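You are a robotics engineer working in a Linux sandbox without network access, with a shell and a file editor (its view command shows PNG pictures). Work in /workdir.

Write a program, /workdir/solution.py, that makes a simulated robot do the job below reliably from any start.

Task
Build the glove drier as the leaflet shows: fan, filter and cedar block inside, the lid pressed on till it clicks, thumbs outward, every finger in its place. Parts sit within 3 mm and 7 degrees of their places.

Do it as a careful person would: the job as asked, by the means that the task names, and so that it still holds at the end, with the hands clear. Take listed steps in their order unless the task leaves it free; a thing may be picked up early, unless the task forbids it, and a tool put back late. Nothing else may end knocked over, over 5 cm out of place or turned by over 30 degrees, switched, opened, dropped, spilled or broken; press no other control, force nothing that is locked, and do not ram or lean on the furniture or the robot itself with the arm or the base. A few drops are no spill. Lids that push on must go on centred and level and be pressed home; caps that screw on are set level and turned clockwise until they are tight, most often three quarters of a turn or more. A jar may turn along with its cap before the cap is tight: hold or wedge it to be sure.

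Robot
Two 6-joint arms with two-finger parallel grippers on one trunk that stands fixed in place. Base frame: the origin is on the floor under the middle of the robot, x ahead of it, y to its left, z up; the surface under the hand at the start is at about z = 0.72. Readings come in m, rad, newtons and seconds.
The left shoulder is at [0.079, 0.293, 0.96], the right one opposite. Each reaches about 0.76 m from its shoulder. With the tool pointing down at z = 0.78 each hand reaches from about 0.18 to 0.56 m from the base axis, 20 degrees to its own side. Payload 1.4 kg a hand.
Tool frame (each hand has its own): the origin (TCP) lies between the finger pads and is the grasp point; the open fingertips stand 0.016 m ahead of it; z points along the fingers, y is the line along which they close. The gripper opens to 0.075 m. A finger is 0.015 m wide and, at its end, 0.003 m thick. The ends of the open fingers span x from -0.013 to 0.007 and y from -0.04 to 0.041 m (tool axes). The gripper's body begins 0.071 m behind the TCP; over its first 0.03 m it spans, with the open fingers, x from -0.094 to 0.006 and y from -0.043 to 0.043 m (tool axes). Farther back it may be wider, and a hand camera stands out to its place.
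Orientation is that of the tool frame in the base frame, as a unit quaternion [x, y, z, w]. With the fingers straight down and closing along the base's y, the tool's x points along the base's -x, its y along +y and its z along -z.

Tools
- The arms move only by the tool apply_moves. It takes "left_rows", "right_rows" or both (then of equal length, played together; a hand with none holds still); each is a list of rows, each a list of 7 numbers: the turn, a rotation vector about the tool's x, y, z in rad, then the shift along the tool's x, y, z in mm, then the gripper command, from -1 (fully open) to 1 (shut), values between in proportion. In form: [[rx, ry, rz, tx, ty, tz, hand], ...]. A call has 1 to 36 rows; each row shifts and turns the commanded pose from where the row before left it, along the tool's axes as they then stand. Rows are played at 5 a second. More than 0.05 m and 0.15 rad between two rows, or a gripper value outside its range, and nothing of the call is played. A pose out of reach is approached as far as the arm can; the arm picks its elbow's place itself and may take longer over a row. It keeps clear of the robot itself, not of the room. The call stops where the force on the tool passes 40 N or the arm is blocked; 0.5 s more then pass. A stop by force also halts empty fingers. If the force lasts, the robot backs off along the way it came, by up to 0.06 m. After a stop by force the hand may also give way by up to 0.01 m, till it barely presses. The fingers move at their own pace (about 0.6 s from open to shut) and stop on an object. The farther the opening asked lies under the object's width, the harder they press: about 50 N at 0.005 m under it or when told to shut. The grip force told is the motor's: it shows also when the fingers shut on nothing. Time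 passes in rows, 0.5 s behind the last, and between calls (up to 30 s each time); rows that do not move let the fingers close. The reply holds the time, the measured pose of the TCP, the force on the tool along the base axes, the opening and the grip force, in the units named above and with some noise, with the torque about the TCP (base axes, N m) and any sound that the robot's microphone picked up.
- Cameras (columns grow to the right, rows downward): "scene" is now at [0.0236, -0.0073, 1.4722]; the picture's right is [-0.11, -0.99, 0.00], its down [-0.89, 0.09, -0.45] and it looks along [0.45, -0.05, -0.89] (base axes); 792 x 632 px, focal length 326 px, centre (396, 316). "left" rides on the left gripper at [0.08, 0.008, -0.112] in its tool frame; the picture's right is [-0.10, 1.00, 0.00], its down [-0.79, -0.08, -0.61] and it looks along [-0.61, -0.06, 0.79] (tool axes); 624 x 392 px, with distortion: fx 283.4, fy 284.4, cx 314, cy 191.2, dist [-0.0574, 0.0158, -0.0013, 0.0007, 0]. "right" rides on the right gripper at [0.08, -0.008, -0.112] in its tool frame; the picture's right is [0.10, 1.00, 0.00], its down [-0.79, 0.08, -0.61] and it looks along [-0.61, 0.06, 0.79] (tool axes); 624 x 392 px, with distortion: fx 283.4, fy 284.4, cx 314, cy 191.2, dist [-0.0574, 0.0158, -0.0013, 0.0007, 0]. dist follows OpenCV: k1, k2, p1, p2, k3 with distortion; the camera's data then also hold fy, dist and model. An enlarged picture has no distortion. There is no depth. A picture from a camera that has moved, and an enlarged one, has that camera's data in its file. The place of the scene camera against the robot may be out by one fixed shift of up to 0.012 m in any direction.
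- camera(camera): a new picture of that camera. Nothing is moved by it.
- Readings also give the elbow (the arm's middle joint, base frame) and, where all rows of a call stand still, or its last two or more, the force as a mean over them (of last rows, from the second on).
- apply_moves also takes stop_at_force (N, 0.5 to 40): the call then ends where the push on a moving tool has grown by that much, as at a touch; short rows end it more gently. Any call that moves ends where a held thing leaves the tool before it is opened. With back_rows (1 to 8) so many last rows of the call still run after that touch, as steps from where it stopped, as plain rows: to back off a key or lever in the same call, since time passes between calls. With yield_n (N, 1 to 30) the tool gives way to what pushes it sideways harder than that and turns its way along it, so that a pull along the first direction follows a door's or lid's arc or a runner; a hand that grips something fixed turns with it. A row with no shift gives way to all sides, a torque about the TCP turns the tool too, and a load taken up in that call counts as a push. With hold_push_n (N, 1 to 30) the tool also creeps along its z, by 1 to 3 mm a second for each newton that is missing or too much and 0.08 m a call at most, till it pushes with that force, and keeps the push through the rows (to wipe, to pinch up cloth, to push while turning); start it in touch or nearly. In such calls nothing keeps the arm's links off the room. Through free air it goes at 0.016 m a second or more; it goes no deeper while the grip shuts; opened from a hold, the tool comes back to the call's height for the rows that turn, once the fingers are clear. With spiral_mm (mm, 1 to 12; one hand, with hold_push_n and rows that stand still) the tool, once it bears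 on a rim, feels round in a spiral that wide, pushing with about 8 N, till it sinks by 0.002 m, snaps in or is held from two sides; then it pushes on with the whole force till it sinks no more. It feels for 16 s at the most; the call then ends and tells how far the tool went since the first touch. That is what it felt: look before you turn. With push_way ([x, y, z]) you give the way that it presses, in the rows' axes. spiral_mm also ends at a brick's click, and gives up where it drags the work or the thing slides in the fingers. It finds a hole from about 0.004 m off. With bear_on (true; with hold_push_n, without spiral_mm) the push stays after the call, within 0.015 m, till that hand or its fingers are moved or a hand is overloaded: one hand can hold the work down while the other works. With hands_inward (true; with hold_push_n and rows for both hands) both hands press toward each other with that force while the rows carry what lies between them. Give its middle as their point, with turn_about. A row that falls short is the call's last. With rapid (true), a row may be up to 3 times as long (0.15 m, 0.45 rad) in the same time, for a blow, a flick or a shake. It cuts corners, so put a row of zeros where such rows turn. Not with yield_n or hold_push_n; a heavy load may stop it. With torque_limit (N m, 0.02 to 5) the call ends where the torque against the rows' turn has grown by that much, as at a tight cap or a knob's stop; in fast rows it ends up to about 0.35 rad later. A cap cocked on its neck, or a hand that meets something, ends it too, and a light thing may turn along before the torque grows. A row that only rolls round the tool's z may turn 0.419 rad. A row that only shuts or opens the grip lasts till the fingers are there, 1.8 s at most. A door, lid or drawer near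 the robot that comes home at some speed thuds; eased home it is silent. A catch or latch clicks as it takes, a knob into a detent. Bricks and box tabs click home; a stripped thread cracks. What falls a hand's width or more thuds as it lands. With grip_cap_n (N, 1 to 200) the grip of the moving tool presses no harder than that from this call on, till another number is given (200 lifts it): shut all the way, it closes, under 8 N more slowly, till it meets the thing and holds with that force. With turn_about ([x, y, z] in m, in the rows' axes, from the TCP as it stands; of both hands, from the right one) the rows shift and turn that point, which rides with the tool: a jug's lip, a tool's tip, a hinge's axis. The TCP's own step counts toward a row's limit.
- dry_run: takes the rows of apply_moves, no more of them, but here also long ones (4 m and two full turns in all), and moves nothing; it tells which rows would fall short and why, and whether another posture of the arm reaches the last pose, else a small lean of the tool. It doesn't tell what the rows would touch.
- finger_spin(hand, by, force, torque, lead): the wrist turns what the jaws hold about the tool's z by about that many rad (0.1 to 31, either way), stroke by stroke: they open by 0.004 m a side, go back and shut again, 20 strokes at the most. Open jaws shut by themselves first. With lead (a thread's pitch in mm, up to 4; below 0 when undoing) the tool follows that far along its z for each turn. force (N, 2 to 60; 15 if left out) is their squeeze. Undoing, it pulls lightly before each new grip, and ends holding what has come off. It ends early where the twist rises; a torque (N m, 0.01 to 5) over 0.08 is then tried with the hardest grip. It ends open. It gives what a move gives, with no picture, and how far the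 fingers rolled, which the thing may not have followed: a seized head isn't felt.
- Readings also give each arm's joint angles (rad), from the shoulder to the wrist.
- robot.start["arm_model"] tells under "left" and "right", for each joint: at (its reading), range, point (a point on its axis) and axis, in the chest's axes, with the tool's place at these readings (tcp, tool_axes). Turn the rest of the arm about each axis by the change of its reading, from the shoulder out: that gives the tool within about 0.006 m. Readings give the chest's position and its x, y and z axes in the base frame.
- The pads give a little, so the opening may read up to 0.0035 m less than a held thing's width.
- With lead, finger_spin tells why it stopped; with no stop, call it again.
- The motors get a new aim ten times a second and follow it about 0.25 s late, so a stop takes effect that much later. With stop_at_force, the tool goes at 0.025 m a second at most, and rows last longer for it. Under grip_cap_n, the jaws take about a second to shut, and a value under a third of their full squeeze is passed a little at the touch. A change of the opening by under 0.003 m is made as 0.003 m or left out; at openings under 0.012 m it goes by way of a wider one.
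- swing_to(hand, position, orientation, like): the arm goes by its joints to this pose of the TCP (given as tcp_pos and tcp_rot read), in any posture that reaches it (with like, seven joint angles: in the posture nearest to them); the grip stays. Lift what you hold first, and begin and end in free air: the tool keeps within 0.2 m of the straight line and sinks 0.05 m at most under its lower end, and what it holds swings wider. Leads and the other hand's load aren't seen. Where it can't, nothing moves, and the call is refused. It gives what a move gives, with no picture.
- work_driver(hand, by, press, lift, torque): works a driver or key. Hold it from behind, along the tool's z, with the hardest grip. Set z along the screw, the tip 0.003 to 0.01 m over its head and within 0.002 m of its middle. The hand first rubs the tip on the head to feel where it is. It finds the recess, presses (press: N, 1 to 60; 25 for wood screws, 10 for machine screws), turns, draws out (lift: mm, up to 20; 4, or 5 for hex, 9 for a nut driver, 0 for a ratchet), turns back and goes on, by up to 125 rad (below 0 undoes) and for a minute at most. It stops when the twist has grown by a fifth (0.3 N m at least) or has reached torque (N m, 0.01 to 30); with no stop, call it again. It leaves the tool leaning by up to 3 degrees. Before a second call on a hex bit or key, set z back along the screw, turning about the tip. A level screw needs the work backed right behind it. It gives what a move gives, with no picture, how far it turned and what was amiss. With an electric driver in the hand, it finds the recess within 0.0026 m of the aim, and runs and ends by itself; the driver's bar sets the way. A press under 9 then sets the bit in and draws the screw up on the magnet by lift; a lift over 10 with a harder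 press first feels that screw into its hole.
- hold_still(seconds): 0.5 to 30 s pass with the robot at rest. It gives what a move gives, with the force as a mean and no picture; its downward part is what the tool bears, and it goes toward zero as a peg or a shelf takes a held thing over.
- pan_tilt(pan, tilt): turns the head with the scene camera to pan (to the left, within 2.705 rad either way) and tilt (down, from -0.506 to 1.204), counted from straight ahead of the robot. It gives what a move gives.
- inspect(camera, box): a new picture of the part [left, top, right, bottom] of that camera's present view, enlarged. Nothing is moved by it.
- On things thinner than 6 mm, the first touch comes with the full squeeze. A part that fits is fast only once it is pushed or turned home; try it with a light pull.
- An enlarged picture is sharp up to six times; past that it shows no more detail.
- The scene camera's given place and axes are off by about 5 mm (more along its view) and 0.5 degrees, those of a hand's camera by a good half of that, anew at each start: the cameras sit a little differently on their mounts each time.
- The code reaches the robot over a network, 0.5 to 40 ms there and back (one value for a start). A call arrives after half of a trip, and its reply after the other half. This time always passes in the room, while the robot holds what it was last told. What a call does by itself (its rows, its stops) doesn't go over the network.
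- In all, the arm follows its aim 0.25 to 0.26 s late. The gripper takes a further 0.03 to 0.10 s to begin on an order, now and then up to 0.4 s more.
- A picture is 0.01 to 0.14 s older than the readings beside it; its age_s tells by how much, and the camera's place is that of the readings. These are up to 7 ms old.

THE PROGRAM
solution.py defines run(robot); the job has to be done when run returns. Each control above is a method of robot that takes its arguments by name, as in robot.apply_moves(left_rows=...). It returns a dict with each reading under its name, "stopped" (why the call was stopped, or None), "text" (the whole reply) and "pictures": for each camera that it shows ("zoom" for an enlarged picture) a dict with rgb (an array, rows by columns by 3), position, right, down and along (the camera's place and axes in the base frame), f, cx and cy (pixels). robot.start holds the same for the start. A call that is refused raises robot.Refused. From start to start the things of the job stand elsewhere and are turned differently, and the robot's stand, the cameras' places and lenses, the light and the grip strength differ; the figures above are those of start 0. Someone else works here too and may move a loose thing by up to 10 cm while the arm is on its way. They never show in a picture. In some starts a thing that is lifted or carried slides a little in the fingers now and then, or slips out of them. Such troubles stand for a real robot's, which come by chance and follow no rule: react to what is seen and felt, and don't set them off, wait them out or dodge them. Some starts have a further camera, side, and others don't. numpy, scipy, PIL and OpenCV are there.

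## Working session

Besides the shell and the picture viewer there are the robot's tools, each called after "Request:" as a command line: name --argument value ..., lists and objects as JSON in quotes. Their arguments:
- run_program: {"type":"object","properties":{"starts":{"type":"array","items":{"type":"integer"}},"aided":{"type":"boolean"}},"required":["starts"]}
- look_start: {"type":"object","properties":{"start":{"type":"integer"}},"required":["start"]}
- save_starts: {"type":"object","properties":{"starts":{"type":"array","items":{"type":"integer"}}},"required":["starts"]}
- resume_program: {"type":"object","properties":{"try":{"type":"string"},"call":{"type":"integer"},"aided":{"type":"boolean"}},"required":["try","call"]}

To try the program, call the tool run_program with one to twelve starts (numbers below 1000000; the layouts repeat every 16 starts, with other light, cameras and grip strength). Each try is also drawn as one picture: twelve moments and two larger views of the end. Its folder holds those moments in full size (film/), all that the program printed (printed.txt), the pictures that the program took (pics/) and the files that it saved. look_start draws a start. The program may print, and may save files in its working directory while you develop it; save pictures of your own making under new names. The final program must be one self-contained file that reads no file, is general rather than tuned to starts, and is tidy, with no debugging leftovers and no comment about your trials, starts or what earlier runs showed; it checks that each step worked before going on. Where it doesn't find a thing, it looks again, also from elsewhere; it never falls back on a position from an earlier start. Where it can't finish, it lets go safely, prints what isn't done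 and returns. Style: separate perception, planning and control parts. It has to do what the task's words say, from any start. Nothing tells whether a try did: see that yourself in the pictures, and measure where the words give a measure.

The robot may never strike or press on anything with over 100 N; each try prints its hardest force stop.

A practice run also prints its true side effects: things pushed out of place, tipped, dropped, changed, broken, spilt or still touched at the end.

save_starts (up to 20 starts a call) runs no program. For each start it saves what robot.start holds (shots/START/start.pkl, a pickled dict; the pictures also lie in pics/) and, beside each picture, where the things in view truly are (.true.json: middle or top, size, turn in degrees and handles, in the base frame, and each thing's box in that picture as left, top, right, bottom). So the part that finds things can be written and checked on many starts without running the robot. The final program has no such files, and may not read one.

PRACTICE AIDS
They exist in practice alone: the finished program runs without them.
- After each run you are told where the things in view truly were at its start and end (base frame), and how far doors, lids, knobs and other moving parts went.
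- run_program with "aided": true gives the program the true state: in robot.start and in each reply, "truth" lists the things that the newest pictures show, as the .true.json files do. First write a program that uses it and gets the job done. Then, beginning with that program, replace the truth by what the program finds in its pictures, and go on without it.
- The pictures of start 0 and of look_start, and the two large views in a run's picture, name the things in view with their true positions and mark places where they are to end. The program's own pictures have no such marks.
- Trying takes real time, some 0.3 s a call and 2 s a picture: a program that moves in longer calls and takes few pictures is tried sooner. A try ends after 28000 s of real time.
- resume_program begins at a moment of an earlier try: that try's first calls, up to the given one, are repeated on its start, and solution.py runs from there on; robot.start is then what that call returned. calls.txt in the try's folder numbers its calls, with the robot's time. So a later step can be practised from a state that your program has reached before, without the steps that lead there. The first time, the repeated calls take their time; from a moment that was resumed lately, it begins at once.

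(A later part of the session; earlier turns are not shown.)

```bash
cd /workdir; cat src/f_planning.py
```

```text
# ======================================================================================
# Planning: grasps, regrasps and paths
# ======================================================================================

def hand_points():
    """Points over the fingers and the gripper's body, which finger each rides on, and the berth each needs."""
    points, rides = [np.r_[GRIPPER.skin(15 * MM), CAMERA_MOUNT.skin(12 * MM)]], [0]
    for side, finger in zip((1, -1), FINGERS):
        fine, coarse = finger.skin(3 * MM), finger.skin(8 * MM)
        points.append(np.r_[fine[fine[:, 2] > -15 * MM], coarse[coarse[:, 2] <= -15 * MM]])
        rides.append(side)
    rides, points = np.repeat(rides, [len(p) for p in points]), np.vstack(points)
    return points, rides, .055 * (12 * MM - points[:, 2])


HAND_POINTS, HAND_RIDES, HAND_BERTH = hand_points()
EXTREMES = np.unique((HAND_POINTS @ np.r_[box(1, .3, (.2, 3)), box(1, 1, (-1, .3)), box(.2, 1, (.1, 1))].T).argmax(0))
HAND_EXTREMES, EXTREME_RIDES = np.c_[HAND_POINTS[EXTREMES], np.ones(len(EXTREMES))], HAND_RIDES[EXTREMES]
LIMB_BALLS = [(1, np.linspace((0, 0, .16), (0, 0, UPPER_ARM), 3), .06),
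              (2, np.linspace((0, 0, .03), (FOREARM[0], 0, FOREARM[1]), 7), .055),
              (3, np.linspace((0, 0, 0), (0, 0, -WRIST), 3), .05),
              (3, np.linspace((.03, 0, -.02), (.06, 0, -WRIST), 3), .048)]


class Obstacles:
    """Bodies to keep clear of, as a flat list of solids."""

    def __init__(self, bodies):
        self.planes, corners = [], []
        for body in bodies:
            T = body.T
            for solid in body.shape.bulk:
                self.planes.append(solid.planes @ inv(T))
                corners.append(carry(T, solid.corners))
        self.low, self.high = np.array([c.min(0) for c in corners]), np.array([c.max(0) for c in corners])

    def gaps(self, points, berth, enough):
        """The room that points of shape (poses, n, 3) have beyond their berth, for each pose, up to `enough`."""
        berth = np.broadcast_to(berth, points.shape[:2]).ravel()
        flat, gaps = points.reshape(-1, 3), np.full(len(berth), enough)
        low, high = flat - (berth + enough)[:, None], flat + (berth + enough)[:, None]
        for k in np.flatnonzero(((self.low < high.max(0)) & (self.high > low.min(0))).all(1)):
            near = np.flatnonzero(low[:, 2] < self.high[k, 2])
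            near = near[((low[near] < self.high[k]) & (high[near] > self.low[k])).all(1)]
            depth = (flat[near] @ self.planes[k][:, :3].T + self.planes[k][:, 3]).max(1)
            gaps[near] = np.minimum(gaps[near], depth - berth[near])
        return gaps.reshape(points.shape[:2]).min(1)

    def arm_gaps(self, arm, q, opening, enough, load=None):
        """The room left round an arm, and the points of its `load` in the tool's axes, at postures (n, 6)."""
        def placed(T, points):
            return points @ T[:, :3, :3].transpose(0, 2, 1) + T[:, None, :3, 3]

        frames = arm.model.frames(q)
        sets = [(frames[link], balls, radius) for link, balls, radius in LIMB_BALLS]
        sets.append((frames[6], HAND_POINTS + np.outer(HAND_RIDES, Y) * opening / 2, HAND_BERTH))
        if load is not None:
            sets.append((frames[6], load, 0.))
        return np.min([self.gaps(placed(T, points), berth, enough) for T, points, berth in sets], 0)


def backed_off(tool, way, distance):
    """Tool poses moved back along the fingers (way 0) or straight up (way 1)."""
    T = tool.copy()
    T[..., :3, 3] += (Z if way else -tool[..., :3, 2]) * distance
    return T


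def likeness(tools, other):
    """1 for poses that are the same as another, falling to 0 at about 40 mm or 30 degrees from it."""
    return np.maximum(1 - norm(tools[..., :3, 3] - other[:3, 3]) / .04 - norm(norm(tools[..., :3, :3] - other[:3, :3])) / .8, 0)


def near_trunk(arm, q):
    """Whether, at any of these postures, the robot may refuse to bring its hand so close to itself."""
    return q[:, 2].max() > 2.3 or Obstacles([Frame(shape=TRUNK)]).arm_gaps(arm, q, OPEN, .1).min() < 40 * MM


class Visit:
    """How an arm holds a part at one place, and how it comes and goes there with open fingers.

    The tool comes in turned from the grasp by `skew`, and the part is left to settle between the shutting
    fingers. The `blockers` are loose parts that have to be taken out of its way first.
    """

    STAND_OFF = 45 * MM

    def __init__(self, arm, symmetry, grasp, opening, way, skew=np.eye(4), blockers=()):
        self.arm, self.symmetry, self.grasp, self.opening, self.way = arm, symmetry, grasp, opening, way
        self.skew, self.blockers, self.allowed = skew, blockers, False


class Station:
    """A pose at which a part is taken up or set down, with a cost for each arm, symmetry and grasp.

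    The costs start from the postures alone; `examine` adds what the obstacles have to say.
    """

    SKEWS = [(0, 0), (10, 0), (-10, 0), (0, 14), (0, -14), (12, 15), (12, -15), (-12, 15), (-12, -15)]

    def __init__(self, planner, T, rise, push=0., toll=0., askew=False, easy_lean=50 * DEG):
        self.kind, self.grasps, self.arms, self.obstacles = planner.kind, planner.grasps, planner.arms, planner.obstacles
        self.T, self.rise, self.visits, self.movable = T, rise, {}, planner.movable
        self.itself = Obstacles([Frame(T, None, self.kind.shape)])
        angles = np.array(self.SKEWS if askew else self.SKEWS[:1]) * DEG
        self.skews = np.array([shift(0, 0, 8 * MM) @ pose(rot([x, 0, z])) @ shift(0, 0, -8 * MM) for x, z in angles])
        tools = (T @ self.kind.symmetries)[:, None, None] @ planner.holds @ self.skews[:, None]
        self.tools = tools.reshape(-1, len(self.grasps), 4, 4)
        lean = np.arccos(np.clip(-self.tools[..., 2, 2], -1, 1))
        lever = norm((self.tools[..., :3, 3] - self.tools[..., :3, :3] @ (.044, 0, .22) - T[:3, 3])[..., :2])
        cost = (lean / easy_lean) ** 2 + (lever / .1) ** 2 * push / 28 + toll + [grasp.cost / 2 for grasp in self.grasps]
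        cost += np.tile(norm(angles) / (4 * DEG), len(self.kind.symmetries))[:, None] * (1 + planner.widths / .1)
        clear = self._roughly_clear(planner)
        self.costs = np.full((len(self.arms), *cost.shape), np.inf)
        for costs, arm in zip(self.costs, self.arms):
            costs[clear] = cost[clear] + self._posture_costs(arm, self.tools[clear], 1 if push else .5)
        self.best = self.costs.min(1)

    def _roughly_clear(self, planner):
        """At which of the tool's poses the outermost points of the hand meet nothing."""
        hand = self.tools @ HAND_EXTREMES.T + self.tools[..., 1:2] * np.outer(planner.widths / 2, EXTREME_RIDES)[:, None]
        hand = hand[..., :3, :].swapaxes(-1, -2)
        clear = hand[..., 2].min(-1) > planner.world.mat.T[2, 3] - MAT_THICKNESS
        if clear.any():
            clear[clear] = self.obstacles.gaps(hand[clear], HAND_BERTH[EXTREMES], MM) > 0
        return clear

    def _posture_costs(self, arm, tools, care):
        """A joint near its end, a stretched or folded elbow, a reach across the trunk and a pose that has failed cost more."""
        q = np.array([arm.model.readings(backed_off(tools, 1, height)) for height in (0, self.rise)])
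        room, stretch = joint_room(q).min(0), np.maximum(1.5 - q[..., 2].min(0), 0)
        cost = 2 * (np.maximum(.3 - room, 0) / .25) ** 2 + care * (stretch / .4) ** 2 + 2 * np.maximum(q[0, ..., 2] - 2.3, 0)
        cost = cost + (np.maximum(-q[0, ..., 0] * arm.side - .9, 0) / .2) ** 2
        cost = cost + 1.5 * sum(likeness(tools, failed) for failed in arm.failures)
        return np.where(room > .05, cost, np.inf)

    def examine(self, a, g):
        """The visit for this arm and grasp; None if looking at it has changed its cost."""
        s = self.costs[a, :, g].argmin()
        if (a, s, g) not in self.visits:
            self.costs[a, s, g] += self._find_visit(a, s, g)
        elif self._allowed(self.visits[a, s, g], self.tools[s, g]):
            return self.visits[a, s, g]
        else:
            self.costs[a, s, g] = np.inf
            self.costs[a] += .5 * likeness(self.tools, self.tools[s, g])
        self.best[a] = self.costs[a].min(0)
        return None

    def best_visit(self, most=np.inf):
        """The cheapest visit that stands examination, if that costs less than `most`."""
        while self.best.min() < most:
            visit = self.examine(*np.unravel_index(self.best.argmin(), self.best.shape))
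            if visit:
                return visit
        return None

    def _find_visit(self, a, s, g):
        """Choose the way in and the opening of the fingers; gives the cost of the room and the view that they leave."""
        arm, grasp, tool = self.arms[a], self.grasps[g], self.tools[s, g]
        ample, least = 6 * MM, np.inf
        lifted = arm.model.readings(np.array([backed_off(tool, 1, self.rise * k) for k in (0, .5, 1)]))
        spare = self.obstacles.arm_gaps(arm, lifted, grasp.width, ample).min()
        for way, play in itertools.product((0, 1), (9 * MM, 5 * MM, 2.5 * MM)) if spare > 0 else ():
            handicap, opening = .15 * way + (9 * MM - play) * 60, min(grasp.width + 2 * play, OPEN)
            if handicap >= least:
                continue
            q = arm.model.readings(np.array([backed_off(tool, way, Visit.STAND_OFF * k) for k in (0, .2, .45, .7, 1)]))
            if joint_room(q).min() > .03 and self.itself.arm_gaps(arm, q, opening, ample).min() > -1 * MM:
                gap = min(spare, self.obstacles.arm_gaps(arm, q, opening, ample).min())
                blockers = [part for part, bulk in self.movable.items()
                            if gap > 0 and bulk.arm_gaps(arm, np.r_[q, lifted], opening, ample).min() < MM]
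                cost = handicap + 2 * (1 - gap / ample) ** 2 + 2 * REGRASP_TOLL * len(blockers)
                cost += self._blindness(arm, backed_off(tool, way, 28 * MM)) if gap > 0 else np.inf
                if cost < least:
                    least, (symmetry, skew) = cost, divmod(s, len(self.skews))
                    self.visits[a, s, g] = Visit(arm, self.kind.symmetries[symmetry], grasp, opening, way, self.skews[skew], blockers)
        return least

    def _blindness(self, arm, tool):
        """A cost for other things hiding the part from the hand's camera, and for that looking too flat or too steeply."""
        eye, shape = tool @ arm.eye.local, self.kind.shape
        targets = carry(self.T, shape.centre + box(1, 1, 1) * (shape.high - shape.low) * .35)
        rays = np.linspace(eye[:3, 3], targets, 30, axis=1)[:, 2:-2]
        hidden = (self.obstacles.gaps(rays, 0., MM) < 0).mean()
        slant, askance = angle_between(eye[:3, 2], -Z) / DEG, np.arccos(abs(eye[:3, 2] @ self.T[:3, 2])) / DEG
        return 5 * hidden ** 3 + (max(slant - 50, 0) / 25) ** 2 + (max(32 - askance, 0) / 30) ** 2 * self.kind.round

    def _allowed(self, visit, tool):
        """Ask the robot, once, whether it will come this close to its own body."""
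        if not visit.allowed:
            arm, poses = visit.arm, [tool, backed_off(tool, visit.way, visit.STAND_OFF), backed_off(tool, 1, self.rise)]
            visit.allowed = all(arm.allows(nudged(arm, q, (-9 * MM, 0, -3 * MM))[None])
                                for q in arm.model.readings(np.array(poses)) if near_trunk(arm, q[None]))
        return visit.allowed


REGRASP_TOLL = 3.


def cheapest_chain(best, stopovers):
    """The cost and the links (station, hold, station) of the best way from station 0 to station 1.

    `best` has the cost of each hold, that is of each arm with each grasp, at each station.
    """
    holding, sources, history, totals = best[0], np.zeros(best.shape[1], int), [], []
    for count in range(max(stopovers) + 1):
        arrival = holding + best
        history.append((sources, arrival.argmin(1)))
        totals.append(arrival[1].min() if count in stopovers else np.inf)
        departure = arrival.min(1)[:, None] + REGRASP_TOLL + best
        departure[:2] = np.inf
        holding, sources = departure.min(0), departure.argmin(0)
    links, station = [], 1
    for sources, holds in history[np.argmin(totals)::-1]:
        links.insert(0, (sources[holds[station]], holds[station], station))
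        station = links[0][0]
    return min(totals), links


def cheapest_route(stations, stopovers, most=np.inf):
    """The cost and the first leg (visit, next station, visit there) of the best way from station 0 to station 1."""
    best, shape = np.array([station.best.ravel() for station in stations]), stations[0].best.shape
    while True:
        cost, links = cheapest_chain(best, stopovers)
        if cost >= most:
            return np.inf, None
        visits = []
        for source, hold, target in links:
            for n in (source, target):
                visits.append(stations[n].examine(*np.unravel_index(hold, shape)))
                best[n] = stations[n].best.ravel()
        if all(visits):
            return cost, (visits[0], stations[links[0][2]], visits[1])


def free_spots(world, part, count=5, shun=()):
    """Places on the mat, well apart and away from the parts to `shun`, with the most room round them."""
    spots = carry(world.mat.T, grid((.16, .02), (.38, .02), 0, 0, 0, 0)[:, :3] + (-.06, 0, 0))
    spots = spots[np.abs(carry(inv(world.mat.T), spots)[:, 0] + .06) < .17 - part.shape.reach]
    spots = spots[spots[:, 0] > .28]
    things = [body for body in world.in_the_way(but=part) if body not in (world.mat, world.table)]
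    room = Obstacles(things).gaps(spots[:, None] + np.outer([8, 50, 150], Z) * MM, 0., .12)
    fittings = np.vstack([s.corners for s in world.mat.shape.solids[2:]])
    room = np.minimum(room, norm(spots[:, None] - carry(world.mat.T, fittings)).min(1) + 15 * MM)
    room -= np.abs(spots[:, 0] - .33) * .1
    for other in shun:
        room[norm(spots - other.middle) < .19 + part.shape.reach] = 0
    chosen = []
    while len(chosen) < count and room.max() > min(part.shape.reach, 24 * MM):
        chosen.append(spots[room.argmax()])
        room[norm(spots - chosen[-1]) < .09] = 0
    return chosen


class Planner:
    """Ways to move one part with some arms and grasps, counting on the `movable` parts being taken out of the way.

    A leg is (the visit that takes it up, the pose on the mat where it is set down or None for its seat, the visit there).
    `ghosts` are further bodies to keep clear of.
    """

    def __init__(self, world, part, arms, grasps, movable=(), ghosts=()):
        self.world, self.part, self.kind, self.arms, self.grasps = world, part, part.kind, arms, grasps
        self.holds, self.widths = np.array([grasp.T for grasp in grasps]), np.array([grasp.width for grasp in grasps])
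        self.movable = {other: Obstacles([other]) for other in movable}
        self.obstacles = Obstacles([body for body in world.in_the_way(but=part) if body not in movable] + list(ghosts))

    def start(self):
        return Station(self, self.part.T, 25 * MM, askew=self.grasps is self.kind.all_grasps)

    def _stopovers(self, shun=()):
        """Poses on the mat at which the part may be set down to be taken up another way."""
        kind, stations = self.kind, []
        for spot, up in itertools.product(free_spots(self.world, self.part, shun=shun), kind.ups):
            upright = up[2] == 1
            for yaw in np.arange(0, 2 * np.pi / (len(kind.symmetries) if upright else 1), 30 * DEG):
                T = kind.resting(up, yaw, spot)
                skin = carry(moved(T, 3 * MM * Z), kind.shape.skin(5 * MM))
                if self.obstacles.gaps(skin[None], np.minimum(8 * MM, skin[:, 2] - spot[2] - MM), MM)[0] > 0:
                    stations.append(Station(self, T, 20 * MM, toll=0 if upright else 1))
        return stations

    def _goal(self, seat):
        easy_lean = (14 if self.kind is FILTER else 50) * DEG
        return Station(self, seat.T, self.kind.sinks + 15 * MM, self.kind.push, easy_lean=easy_lean)

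    def transfer(self, seat, shun=()):
        """The cost of getting the part into a seat, and the first leg of that.

        With parts to `shun`, the first leg only takes it to a place on the mat away from these.
        """
        ends = [self.start(), self._goal(seat)]
        cost, leg = (np.inf, None) if shun else cheapest_route(ends, [0], REGRASP_TOLL + 3)
        if not leg and all(station.best_visit() for station in ends):
            cost, leg = cheapest_route(ends + self._stopovers(shun), range(bool(shun), 4))
        return cost, leg and (leg[0], None if leg[1] is ends[1] else leg[1].T, leg[2])

    def release(self, seat=None):
        """The rest of a leg for a part that is held: into the seat if that can be, else onto the mat."""
        visit = seat and self._goal(seat).best_visit(6)
        if visit:
            return None, visit
        stations = [station for station in self._stopovers() if station.best_visit(20)]
        if not stations:
            raise Trouble(f"there is nowhere to put the {self.part.name} as it is held")
        station = min(stations, key=lambda station: station.best.min())
        return station.T, station.best_visit()


def plan_view(world, arms, spot, beside, sought=None):
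    """An arm and a posture from which its camera sees a spot well, from another side than the points `beside` do.

    The part `sought` is what is thought to be there.
    """
    ways = np.array([rot(Z * bearing) @ rot(Y * slant) @ Z for bearing in np.arange(0, 360, 20) * DEG
                     for slant in np.array([8, 22, 36, 50, 62]) * DEG])
    obstacles, others, choices = Obstacles(world.in_the_way()), Obstacles(world.in_the_way(but=sought)), []
    targets = sought.skin() if sought else spot + grid((.02, .01), (.02, .01), 0, 0, 0, 0)[:, :3]
    targets = targets[::len(targets) // 25 + 1]
    lines = targets[:, None] + ways[:, None, None] * np.arange(4, 200, 4)[:, None] * MM
    hidden = (others.gaps(lines.reshape(-1, *lines.shape[2:]), -MM, MM) < 0).reshape(len(ways), -1).mean(1)
    parallax = np.arccos(np.clip((ways @ unit(beside - spot).T).max(1), -1, 1))
    costs = np.maximum(40 * DEG - parallax, 0) * 3 + 3 * np.abs(.87 - ways[:, 2]) + 4 * hidden
    eyes = np.array([pose(aligning(Z, -way) @ rot(Z * roll) @ rot(-X * 14 * DEG), spot + way * distance) for way in ways
                     for distance in (.24, .3) for roll in np.arange(0, 360, 30) * DEG])
    costs = np.repeat(np.where(hidden < .8, costs, np.inf), len(eyes) // len(ways))
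    for arm in arms:
        postures = arm.model.readings(eyes @ inv(arm.eye.local))
        room = joint_room(postures)
        choices += [(costs[k] + max(.3 - room[k], 0) * 2, arm, postures[k]) for k in np.flatnonzero((room > .06) & (costs < 9))]
    for _, arm, q in sorted(choices, key=lambda choice: choice[0]):
        if arm.model.pose(q)[2, 3] > world.mat.T[2, 3] + .11 and obstacles.arm_gaps(arm, q[None], OPEN, .03)[0] > .02:
            if not near_trunk(arm, q[None]) or arm.allows(q[None]):
                return arm, q
    raise Trouble("no hand can look there")


def nudged(arm, q, by):
    """A posture near q that moves the tool by about that much, keeping its attitude as far as it can."""
    goal, weight = moved(tool_pose(q, arm.side), by), np.r_[1, 1, 1, .08, .08, .08]
    for _ in range(8):
        T = tool_pose(q, arm.side)
        miss = np.r_[goal[:3, 3] - T[:3, 3], rotvec(goal[:3, :3] @ T[:3, :3].T)] * weight
        J = jacobian(q, arm.side) * weight[:, None]
        q = q + np.linalg.solve(J.T @ J + .002 * np.eye(6), J.T @ miss)
        q = np.clip(q, JOINT_RANGE[:, 0] + [.1, .1, .6, .1, .3, .1], JOINT_RANGE[:, 1] - [.1, .1, .2, .1, .3, .1])
    return q


def timed(arm, corners, speed=1.):
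    """One posture for each row along a chain of postures, with a soft start and stop."""
    dense = np.vstack([np.linspace(a, b, 12, endpoint=False) for a, b in zip(corners, corners[1:])] + [corners[-1]])
    tools = tool_pose(dense, arm.side)
    swing = norm(np.diff(tools[:, :3, :3], axis=0).reshape(-1, 9)) / np.sqrt(2)
    effort = np.max([np.abs(np.diff(dense, axis=0)).max(1) / .11, norm(np.diff(tools[:, :3, 3], axis=0)) / .035,
                     swing / .11], 0)
    clock = np.r_[0, np.cumsum(effort / speed + 1e-9)]
    ticks = np.linspace(0, clock[-1], int(clock[-1]) + 2)
    rows = np.array([np.interp(ticks, clock, joint) for joint in dense.T]).T
    rows = np.vstack([rows[:1], rows, rows[-1:], rows[-1:]])
    return (rows[:-2] + rows[1:-1] + rows[2:]) / 3


def plan_path(arm, goal, obstacles, opening, load=None):
    """Postures, one for each row, that take the arm to the goal posture well clear of everything."""
    start, ample = arm.q, 22 * MM
    ends = arm.model.pose(np.array([start, goal]))[:, :3, 3]
    end_gaps = obstacles.arm_gaps(arm, np.array([start, goal]), opening, ample, load)

    def chains():
        yield [start, goal]
        for rise, inward in itertools.product((.0, .03, .06, .1, .15, .2), (0, .07)):
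            top = max(ends[:, 2].min() + rise, min(ends[:, 2].max(), ends[:, 2].min() + .08) + rise / 2)
            yield [start] + [nudged(arm, q, (-inward * (p[0] > .3), 0, max(top - p[2], rise / 3)))
                             for q, p in zip((start, goal), ends)] + [goal]
        random = np.random.default_rng(0)
        for _ in range(60):
            yield [start] + [nudged(arm, q, random.normal((0, 0, .08), .06))
                             for q in (start, (start + goal) / 2, goal)] + [goal]

    least, best = np.inf, None
    for tries, chain in enumerate(chains()):
        path = timed(arm, chain)
        dense = np.linspace(np.vstack([start, path[:-1]]), path, 2, endpoint=False, axis=1).reshape(-1, 6)
        away = norm(arm.model.pose(dense)[:, None, :3, 3] - ends)
        wanted = np.minimum((end_gaps - 2 * MM + .25 * away).min(1), ample)
        gaps = obstacles.arm_gaps(arm, dense, opening, ample, load)
        lack = (wanted - gaps).max() if (gaps > np.minimum(wanted, 2 * MM)).all() else np.inf
        if lack < least and (not near_trunk(arm, path) or arm.allows(path[::-len(path) // 30][::-1])):
            least, best = lack, path
        if least < (1 if tries < 13 else 8) * MM:
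            break
    if best is None:
        raise Trouble(f"no clear way for the {arm.name} arm")
    return best
```

```bash
cd /workdir; cat src/e2_survey.py
```

```text
# ======================================================================================
# Perception: finding parts by their colours and silhouettes
# ======================================================================================

PLAIN = ("white", "black")


def hue_masks(view, world):
    """For each hue of the job, the pixels that show it, after a white balance on the mat and the table."""
    pixels = np.stack(np.meshgrid(*[np.linspace(2, n - 3, 40) for n in view.size]), -1)
    _, expected, which = cast_rays(view.frame.T[:3, 3], view.rays(pixels).reshape(-1, 3), world.bodies())
    ratios = (expected / (view.colours(pixels).reshape(-1, 3) + 1))[(which == 0) | (which == 1)]
    gain = np.median(ratios, 0) if len(ratios) > 20 else np.ones(3)
    on_mat = cv2.dilate(view.paint(np.zeros(view.size[::-1], np.uint8), world.mat.shape, world.mat.T), np.ones((7, 7))) > 0
    hue, sat, value = cv2.split(cv2.cvtColor((view.image * gain).astype(np.float32), cv2.COLOR_RGB2HSV))

    def band(low, high, least_sat, least_value=22):
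        return ((hue - low) % 360 < high - low) & (sat > least_sat) & (value > least_value)

    rules = {"rust": band(-10, 26, .47, 30) | band(26, 38, .7, 170), "yellow": band(39, 64, .6, 45) | band(34, 39, .8, 35),
             "teal": band(162, 193, .35) | band(140, 162, .52, 40) | band(110, 162, .25) & ~on_mat,
             "blue": band(193, 232, .35, 30), "purple": band(240, 320, .3),
             "ground": band(85, 155, .17, 38) & (sat < .45) | band(26, 58, .3, 70) | band(26, 58, .25, 130),
             "white": (value > 85) & (sat < .3), "black": (value <= 85) & (sat < .3) | (value < 32)}
    masks, taken = {}, np.zeros(hue.shape, bool)
    for name, rule in rules.items():
        masks[name], taken = rule & ~taken, rule | taken
    return masks


def opened(mask, size):
    kernel = cv2.getStructuringElement(cv2.MORPH_ELLIPSE, (size, size))
    return cv2.morphologyEx(mask.astype(np.uint8), cv2.MORPH_OPEN, kernel)


def look_alikes(part, hue):
    """The part, or its dark spots, as far as their pixels may pass for a hue."""
    if hue == "black" and part.kind.hue == "white":
        return [Frame(part.T, None, shape) for shape in part.kind.dark_spots]
    return [part] if hue in (*PLAIN, part.kind.hue) else []


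def shifted(before, now):
    """Those of the bodies at two times that have no match at the other."""
    def unmatched(bodies, others):
        return [body for body in bodies if not any(other.shape is body.shape and norm(other.middle - body.middle) < 3 * MM
                                                   and other.T[:3, 2] @ body.T[:3, 2] > .99 for other in others)]

    return unmatched(before, now) + unmatched(now, before)


def attitudes(kind, ups):
    """The ways in which a part of this kind can lie with one of these directions of its own pointing upward."""
    for up in ups:
        order = len(kind.symmetries) if up[2] == 1 else 1
        for yaw in np.arange(0, 2 * np.pi / order - 1e-6, (5 if kind.large else 15) * DEG):
            yield rot(Z * yaw) @ aligning(up, Z)


def tumbles(kind):
    """Directions in a part's axes, spread over all that may point upward once it has fallen."""
    ups = np.array([up for up in itertools.product((-1, 0, 1), repeat=3) if any(up)], float)
    if len(kind.symmetries) > 1:
        ups = ups[(ups[:, 1] == 0) & (ups[:, 0] >= 0) if kind.round else ups @ (2, 1, 0) >= 0]
    return unit(ups[ups[:, 2] > 0] * (.3, .15, 1) if kind.large else ups)


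def distinct(kind, guesses, count, apart):
    """The best few of the guesses (score, attitude, middle) that differ in attitude by at least an angle."""
    def differ(A, B):
        return max(np.trace(A @ S[:3, :3] @ B.T) for S in kind.symmetries) < 1 + 2 * np.cos(apart)

    chosen = []
    for guess in sorted(guesses, key=lambda guess: -guess[0]):
        if len(chosen) < count and guess[0] > 0 and all(differ(guess[1], other[1]) for other in chosen):
            chosen.append(guess)
    return chosen


def best_first(parts):
    return sorted(parts, key=lambda part: -part.merit)


def best_merit(parts):
    return max([part.merit for part in parts], default=0)


class Survey:
    """The parts that one view shows.

    `hands` are the robot's own bodies, which may hide them. A `witness` is another survey of the
    same state of things, whose picture helps to tell how a part lies. An `earlier` survey by the
    same camera, from a time when no part was missing, tells where something has changed.
    """

    PIXEL = 1.6 * MM

    def __init__(self, world, view, hands, witness=None, earlier=None):
        self.world, self.view, self.eye = world, view, view.frame.T[:3, 3]
        self.hands, self.witness = [body.copy() for body in hands], witness
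        self.small = view.shrunk(max(round(view.f * self.PIXEL / (self.eye[2] - .72) / 1.15), 1))
        self.hues = hue_masks(self.small, world)
        self.beyond = cv2.dilate(1 - self._cover([world.table], 1).astype(np.uint8), np.ones((7, 7))) > 0
        self.behind = self.beyond | self._cover(world.clutter, 3)
        self.hidden = self._cover([world.plate], 5) | self._cover(hands, 11)
        self.change, self.stood = (self._change_since(earlier), earlier.stands) if earlier else (None, [])
        self.stands, self._maps = [], {}

    def _change_since(self, earlier):
        """For each pixel, by how much its colour has changed, below 0 if to a darker one; not a number where hidden."""
        change = cv2.GaussianBlur(self.small.image.astype(np.float32) - earlier.small.image, (0, 0), .7)
        change = np.copysign(np.abs(change).max(2), change.sum(2))
        return np.where(self.hidden | earlier.hidden, np.nan, change)

    def _cover(self, bodies, grow):
        mask = np.zeros(self.small.image.shape[:2], np.uint8)
        for body in bodies:
            self.small.paint(mask, body.shape, body.T)
        return cv2.dilate(mask, np.ones((grow, grow))) > 0

    def outline_clutter(self):
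        """Wall off the big things behind the mat, strip by strip: the leaflet leans back, those beside it are low."""
        world, other = self.world, ~self.hues["ground"] & ~self._cover([self.world.plate] + self.world.parts, 5)
        _, labels, stats, _ = cv2.connectedComponentsWithStats(1 - opened(other, 9))
        other = (labels == 0) | (stats[labels, cv2.CC_STAT_AREA] < 400)
        cores, pieces = opened(other & ~self.beyond & ~self.hidden, 45), cv2.connectedComponents(opened(other, 17))[1]
        big = cv2.dilate(cores, np.ones((31, 31))) & np.isin(pieces, pieces[(cores > 0) & (pieces > 0)])
        big = (cv2.dilate(big, np.ones((5, 5))) & other > 0) & ~self.hidden
        points = self.small.at_height(np.argwhere(big)[:, ::-1], world.mat.T[2, 3] - MAT_THICKNESS)
        x, y, _ = carry(inv(world.mat.T), points).T / MM
        solids = []
        for left in range(-600, 600, 30):
            front = np.min(x[(y > left - 3) & (y < left + 33) & (np.abs(y) < 580) & (x > 115)], initial=330) - 3
            top = (front + 130, 270) if abs(left + 15) < 320 else (front - 8, 62)
            solids.append(Solid(np.r_[box((front, 600), (left, left + 30), (-9, -9)),
                                      box((top[0], 600), (left, left + 30), (top[1], top[1]))], WHITE, traced=False))
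        world.clutter = [Frame(None, world.mat, Shape(solids), "things at the back")]
        self.behind = self.beyond | self._cover(world.clutter, 3)

    def sees(self, points):
        """Which of the points are in the picture, with nothing known before them."""
        distance, _, _ = cast_rays(self.eye, unit(points - self.eye), self.world.bodies() + self.hands)
        return self.view.shows(self.view.project(points), 12) & (distance > norm(points - self.eye))

    def _evidence(self, hue, ignoring=None):
        """A map: 1 where the hue is unaccounted for, -1 where the ground shows, about 0 where nothing can be told."""
        others, plain = [part for part in self.world.parts if part is not ignoring], hue in PLAIN
        key = hue, self.behind.sum(), np.array([part.T for part in others]).tobytes()
        if key not in self._maps:
            evidence = np.where(self.behind & ~self._cover(others, 3) | self.hues["ground"], -1, -.15)
            sign = np.where(self.behind, 0 if plain else .4, 1)
            sign[self._cover([body for part in others for body in look_alikes(part, hue)], 5)] = 0
            if self.change is not None:
                told = ((sign < 1) | self._cover(others, 3)) & np.isfinite(self.change)
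                novelty = np.select([self.change > 20, self.change < -20], [1, .5 if hue == "white" else 1], -.15)   # or a shadow
                sign = np.where(told & ~self._cover(shifted(self.stood, others), 5), novelty, sign)
            self._maps = {key: np.where(self.hidden, 0, np.where(self.hues[hue], sign, evidence)).astype(np.float32)}
        return self._maps[key]

    def _slide(self, kind, R, centre, evidence, reach):
        """The best place for a silhouette within `reach` pixels of `centre`, as a guess: (score, attitude, middle)."""
        T = pose(R, centre - R @ kind.shape.centre)
        pixels = self.small.project(carry(T, kind.shape.corners))
        low, high = np.floor(pixels.min(0)).astype(int), np.ceil(pixels.max(0)).astype(int) + 1
        if (high - low).max() > 600:
            return -np.inf, R, centre
        stamp = np.zeros((high - low)[::-1], np.float32)
        View(stamp, self.small.f, self.small.centre - low, self.view.frame).paint(stamp, kind.shape, T)
        window = cv2.warpAffine(evidence, np.c_[np.eye(2), reach - low], tuple(high - low + 2 * reach), flags=cv2.INTER_NEAREST)
        _, best, _, at = cv2.minMaxLoc(cv2.matchTemplate(window, stamp, cv2.TM_CCORR))
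        return best, R, self.small.at_height(self.small.project(centre) + at - reach, centre[2])

    def _tilted(self, kind, guess, evidence):
        """A guess with its attitude improved by small turns."""
        for step in np.array([10, 10, 10, 5]) * DEG:
            turned = [self._slide(kind, rot(axis * step) @ guess[1], guess[2], evidence, 5) for axis in (X, -X, Y, -Y, Z, -Z)]
            guess = max([guess] + turned, key=lambda g: g[0])
        return guess

    def sights(self, part):
        """The part in this picture and in those of the witnesses, each with a camera frame of its own."""
        near = [body for body in self.world.bodies() if norm(body.middle - part.middle) < body.shape.reach + .15]
        view = self.view.cropped(corners_of(part), 36)
        view.frame = view.frame.copy()
        return [(view, [part], near + self.hands)] + (self.witness.sights(part) if self.witness else [])

    def _fill(self, part):
        """How well the colours within and round the part's silhouette bear it out, and how much of it is in view."""
        evidence = self._evidence(part.kind.hue, part)
        inside = self.small.paint(np.zeros(evidence.shape, np.uint8), part.shape, part.T)
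        core = np.argwhere(cv2.erode(inside, np.ones((3, 3))))
        if not len(core):
            return 0., 0.
        ring = cv2.dilate(inside, np.ones((9, 9))) > cv2.dilate(inside, np.ones((5, 5)))
        spill, core = (evidence[ring] == 1).sum() / len(core), core[::len(core) // 400 + 1]
        near = [body for body in self.world.parts if body is not part and norm(body.middle - part.middle) < .25]
        shown = (cast_rays(self.eye, self.small.rays(core[:, ::-1]), [part] + near)[2] < 1) & ~self.hidden[tuple(core.T)]
        values = evidence[tuple(core.T)]
        hits, untold, misses = [(shown & test).mean() for test in (values > 0, values == 0, values == -1)]
        worth, weight = self.witness._fill(part) if self.witness and untold > .1 else (0, 0)
        fill = (hits + untold * (.7 + weight * (worth - .7))) / max(hits + untold + 2 * (misses + spill), .25 * shown.mean(), .01)
        return fill, shown.mean() * self.view.shows(self.view.project(corners_of(part))).mean()

    def rate(self, part, sights=None):
        """How well the part explains the pictures and how much of it is seen, both from 0 to 1."""
        shares, counts = np.array([Outline(*sight, 150).agreement(1.4)[0] for sight in sights or self.sights(part)]).T
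        fill, seen = self._fill(part)
        return shares @ counts / max(counts.sum(), 1) * fill, seen

    def _try(self, kind, T, floor=None, eye=None):
        """A part whose pose is fitted to the edges, starting from T, level on a floor or else freely.

        With the `eye` whose picture suggested that pose, what it can't tell is sought in the other pictures.
        """
        part, free = Part(kind, T), floor is None
        height = 3 * MM if self.witness and free else .1 * MM
        self.world.put_down(part, self.eye if eye is None else eye, floor)
        sights = self.sights(part)
        cameras = [Prior(view.frame, 1.2 * MM, 0) for view, _, _ in sights[1:]]
        if eye is not None:
            search(sights, Prior(part, .01, .3, aligning(Z, part.middle - eye)),
                   grid(0, 0, (.02, .002), (.42, .07), (.42, .07), 0), 2.5)
        for spreads in ((6, 4, 2.5) if self.witness else (4, 2.5), (2, 1.3)):
            if eye is None:
                self.world.put_down(part, self.eye, floor)
            before = part.local
            fit(sights, [Prior(part, (5 * MM, 5 * MM, height), np.array([free, free, 1]) * 8 * DEG)] + cameras, spreads, 120)
            part.keep_spin(before)
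        rating, seen = self.rate(part, sights)
        upright = part.T[2, 2] > .7
        plain = rating > .6 and upright and not free and len(self.world.floors(kind, part.middle)) == 1
        part.doubtful, part.floor = seen < .5 or not (plain or self.witness and rating > .68), floor
        part.merit = rating * min(.65 + seen, 4 * seen, 1) * self.world.in_work_area(part.middle) * self.world.has_room(part)
        part.merit *= 1 - .08 * free - .06 * (not upright) - .1 * (part.T[2, 2] < -.7) - .25 * (not self.world.can_stay(part))
        return part

    def _tipped(self, part):
        """The pose that a part takes if it tips over the mat's edge."""
        part = Part(part.kind, part.T)
        for _ in range(2):
            self.world.let_tip(part)
            self.world.put_down(part, self.eye)
        return part.T

    def _explain(self, kind, blob):
        """Poses for a part of this kind on a blob of pixels: level ones first, and the wilder ones while none is good."""
        evidence, low, high = self._evidence(kind.hue), blob.min(0), blob.max(0)
        ways = self.small.rays(blob[::len(blob) // 60 + 1])
        distances = np.minimum(cast_rays(self.eye, ways, [self.world.mat, self.world.table] + self.world.parts)[0], 2)
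        backdrop = max(np.median(self.eye[2] + distances * ways[:, 2]), self.world.mat.T[2, 3])
        centre = self.small.at_height((low + high) / 2, backdrop + .02)
        size = self.small.f * kind.shape.reach / norm(centre - self.eye)
        if len(blob) < size ** 2 * (.3 if kind.large else .04) or ways[:, 2].mean() > -.3 or not self.world.in_work_area(centre):
            return []
        reach = int(max((high - low).max() / 2 - size / 2, size * .7))

        def guesses(ups):
            return sorted((self._slide(kind, R, centre, evidence, reach) for R in attitudes(kind, ups)), key=lambda g: -g[0])

        def posed(guess):
            return pose(guess[1], guess[2] - guess[1] @ kind.shape.centre)

        level = guesses(kind.ups)
        level = [guess for guess in level if guess[0] > max(.7 * level[0][0], 0)]
        level = level[:4] + [guess for guess in level[4:] if guess[1][2, 2] > .9][:1]
        tried = [self._try(kind, posed(guess), floor) for guess in level for floor in self.world.floors(kind, guess[2])]
        if len(blob) < .12 * size ** 2:
            return tried
        if best_merit(tried) < .88 and not kind.large:
            astride = [part for part in best_first(tried) if np.ptp(self.world.ground(corners_of(part)))]
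            tried += [self._try(kind, self._tipped(part)) for part in astride[:4]]
        if best_merit(tried) < .75 and kind is not BASE:
            rough = distinct(kind, level + guesses(tumbles(kind)), 12, 30 * DEG)
            tilted = distinct(kind, [self._tilted(kind, guess, evidence) for guess in rough], 6, 15 * DEG)
            tried += [self._try(kind, posed(guess)) for guess in tilted + level[:2]]
        if best_merit(tried) < .7 and self.witness:
            tried += [self._try(kind, part.T, eye=self.eye) for part in best_first(tried)[:5]]
        if 0 < best_merit(tried) < .88 and not kind.large:
            part = best_first(tried)[0]
            poses = [part.turned_over(axis) for axis in ((X, Y, Z) if len(kind.symmetries) == 1 else (X,))]
            tried += [self._try(kind, T, part.floor) for T in poses if T[2, 2] > -.9]
        return tried

    def _follow_up(self, hint, eye):
        """Poses about one that was suggested from another eye, and about its rivals."""
        tried = []
        for part in [hint] + hint.rivals:
            if best_merit(tried) < .75:
                tried += [self._try(part.kind, part.T, part.floor), self._try(part.kind, part.T, eye=eye)]
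        return tried

    def _settle_on(self, tried):
        """The best of the poses tried for a part, with its rivals."""
        part, *others = best_first(tried)
        guesses = distinct(part.kind, [(other.merit, other.T[:3, :3], other) for other in tried], 6, 15 * DEG)
        part.rivals = [other for _, _, other in guesses[1:]]
        if not self.witness and part.merit < .88:
            part.doubtful |= any(other.merit > part.merit - .12 and abs(other.T[2, 2] - part.T[2, 2]) > .3 for other in others)
        if part.kind in (FILTER, CEDAR) and (part.T[2, 2] < -.7 or 0 < part.T[2, 2] < .7):
            part.T = part.turned_over(X)   # both ends look alike; the top is the end that a toppling thing falls to
        return part

    def find(self, wanted, hints=(), least=.33):
        """Add parts of the wanted kinds to the world, one for each time that a kind is listed, best matches first.

        The `hints` are parts as the witness has suggested them.
        """
        wanted, known = list(wanted), {}
        for hue in ("rust", "yellow", "teal", "purple", "blue", *PLAIN):
            while any(kind.hue == hue for kind in wanted):
                signs = self._evidence(hue) > .45
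                joined = cv2.dilate(opened(signs, 3 if hue in PLAIN else 2), np.ones((5, 5)))
                count, labels = cv2.connectedComponents(joined)
                blobs = [cv2.findNonZero(((labels == k) & signs).astype(np.uint8))[:, 0] for k in range(1, count)]
                groups = [[]]
                for kind in dict.fromkeys(kind for kind in wanted if kind.hue == hue):
                    leads = [((kind, blob.tobytes()), self._explain, kind, blob) for blob in blobs]
                    leads += [(hint, self._follow_up, hint, self.witness.eye) for hint in hints if hint.kind is kind]
                    for key, method, *arguments in leads:
                        if key not in known:
                            known[key] = method(*arguments)
                        groups.append(known[key])
                tried = max(groups, key=best_merit)
                if best_merit(tried) < least * (1.3 if hue in PLAIN else 1):
                    break
                part = self._settle_on(tried)
                self.world.parts.append(part)
                wanted.remove(part.kind)
                known = {key: tried for key, tried in known.items()
                         if all(norm(other.middle - part.middle) > 2 * part.shape.reach for other in tried)}

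    def promise(self, points, kinds):
        """For points on the table, how likely it is that a part of these kinds is there without having been found."""
        unexplained = np.max([opened(self._evidence(kind.hue) > .45, 3) for kind in kinds], 0).astype(np.float32)
        nearby = cv2.remap(cv2.blur(unexplained, (17, 17)), self.small.project(points)[None].astype(np.float32), None, 0)[0]
        covered = Obstacles(self.world.parts).gaps(points[:, None], 0., .01) < 0
        return np.where(covered, 0, 1 + 20 * ~self.sees(points) + 300 * nearby)

    def confirms(self, part, earlier):
        """Whether a part is where it is thought to be, for all that this and an earlier view by the same camera show."""
        inside = self._cover([part], 3) & ~self.hidden & ~earlier.hidden
        change = np.abs(self.small.image[inside].astype(int) - earlier.small.image[inside]).max(1, initial=0)
        if (change > 30).sum() <= .02 * len(change) and not part.doubtful:
            return True
        rating, seen = self.rate(part)
        return rating > .35 or seen < .3

    def find_in(self, seat):
        """Add the part that sits in a seat, or on its mouth, to the world, if there is one."""
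        tried = []
        for gap in np.array([0, .5, 1]) * seat.kind.sinks:
            part = Part(seat.kind, moved(seat.T, gap * Z))
            fit(self.sights(part), [Prior(part, 1.5 * MM, 3 * DEG)], (6, 4, 2, 1.3), 120)
            part.keep_spin(seat.T)
            rating, seen = self.rate(part)
            part.merit, part.doubtful = rating * (seen > .3) * (1 if gap else 1.1), rating < .6
            tried.append(part)
        self.world.parts += [part for part in best_first(tried)[:1] if part.merit > .5]

    def relocate(self, base, holders):
        """Find the drier again, with all that is built into it, if it has been shifted."""
        built = [part for part in self.world.parts if part.hangs_from(base)]
        for reach in (0, .02, .12):
            before, coarse = base.T, [(self.small, built, self.world.bodies() + self.hands)]
            prior = Prior(base, (.05, .05, 0), (0, 0, .3))
            if reach:
                search(coarse, prior, grid((reach, .004), (reach, .004), 0, 0, 0, (.1 + 3 * reach, .03)))
                fit(coarse, [prior], (4, 3))
            fine = self.view, built, coarse[0][2]
            fit([fine], [prior], (3, 2, 1.3), 120)
            shares, counts = np.array(Outline(*fine, 120).agreement()).T
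            if shares @ counts > .55 * counts.sum():
                return fit([fine], [seated_prior(seat) for seat in holders], (4, 2.5, 1.3), 120)
            base.T = before
        raise Trouble("the drier can't be made out")
```

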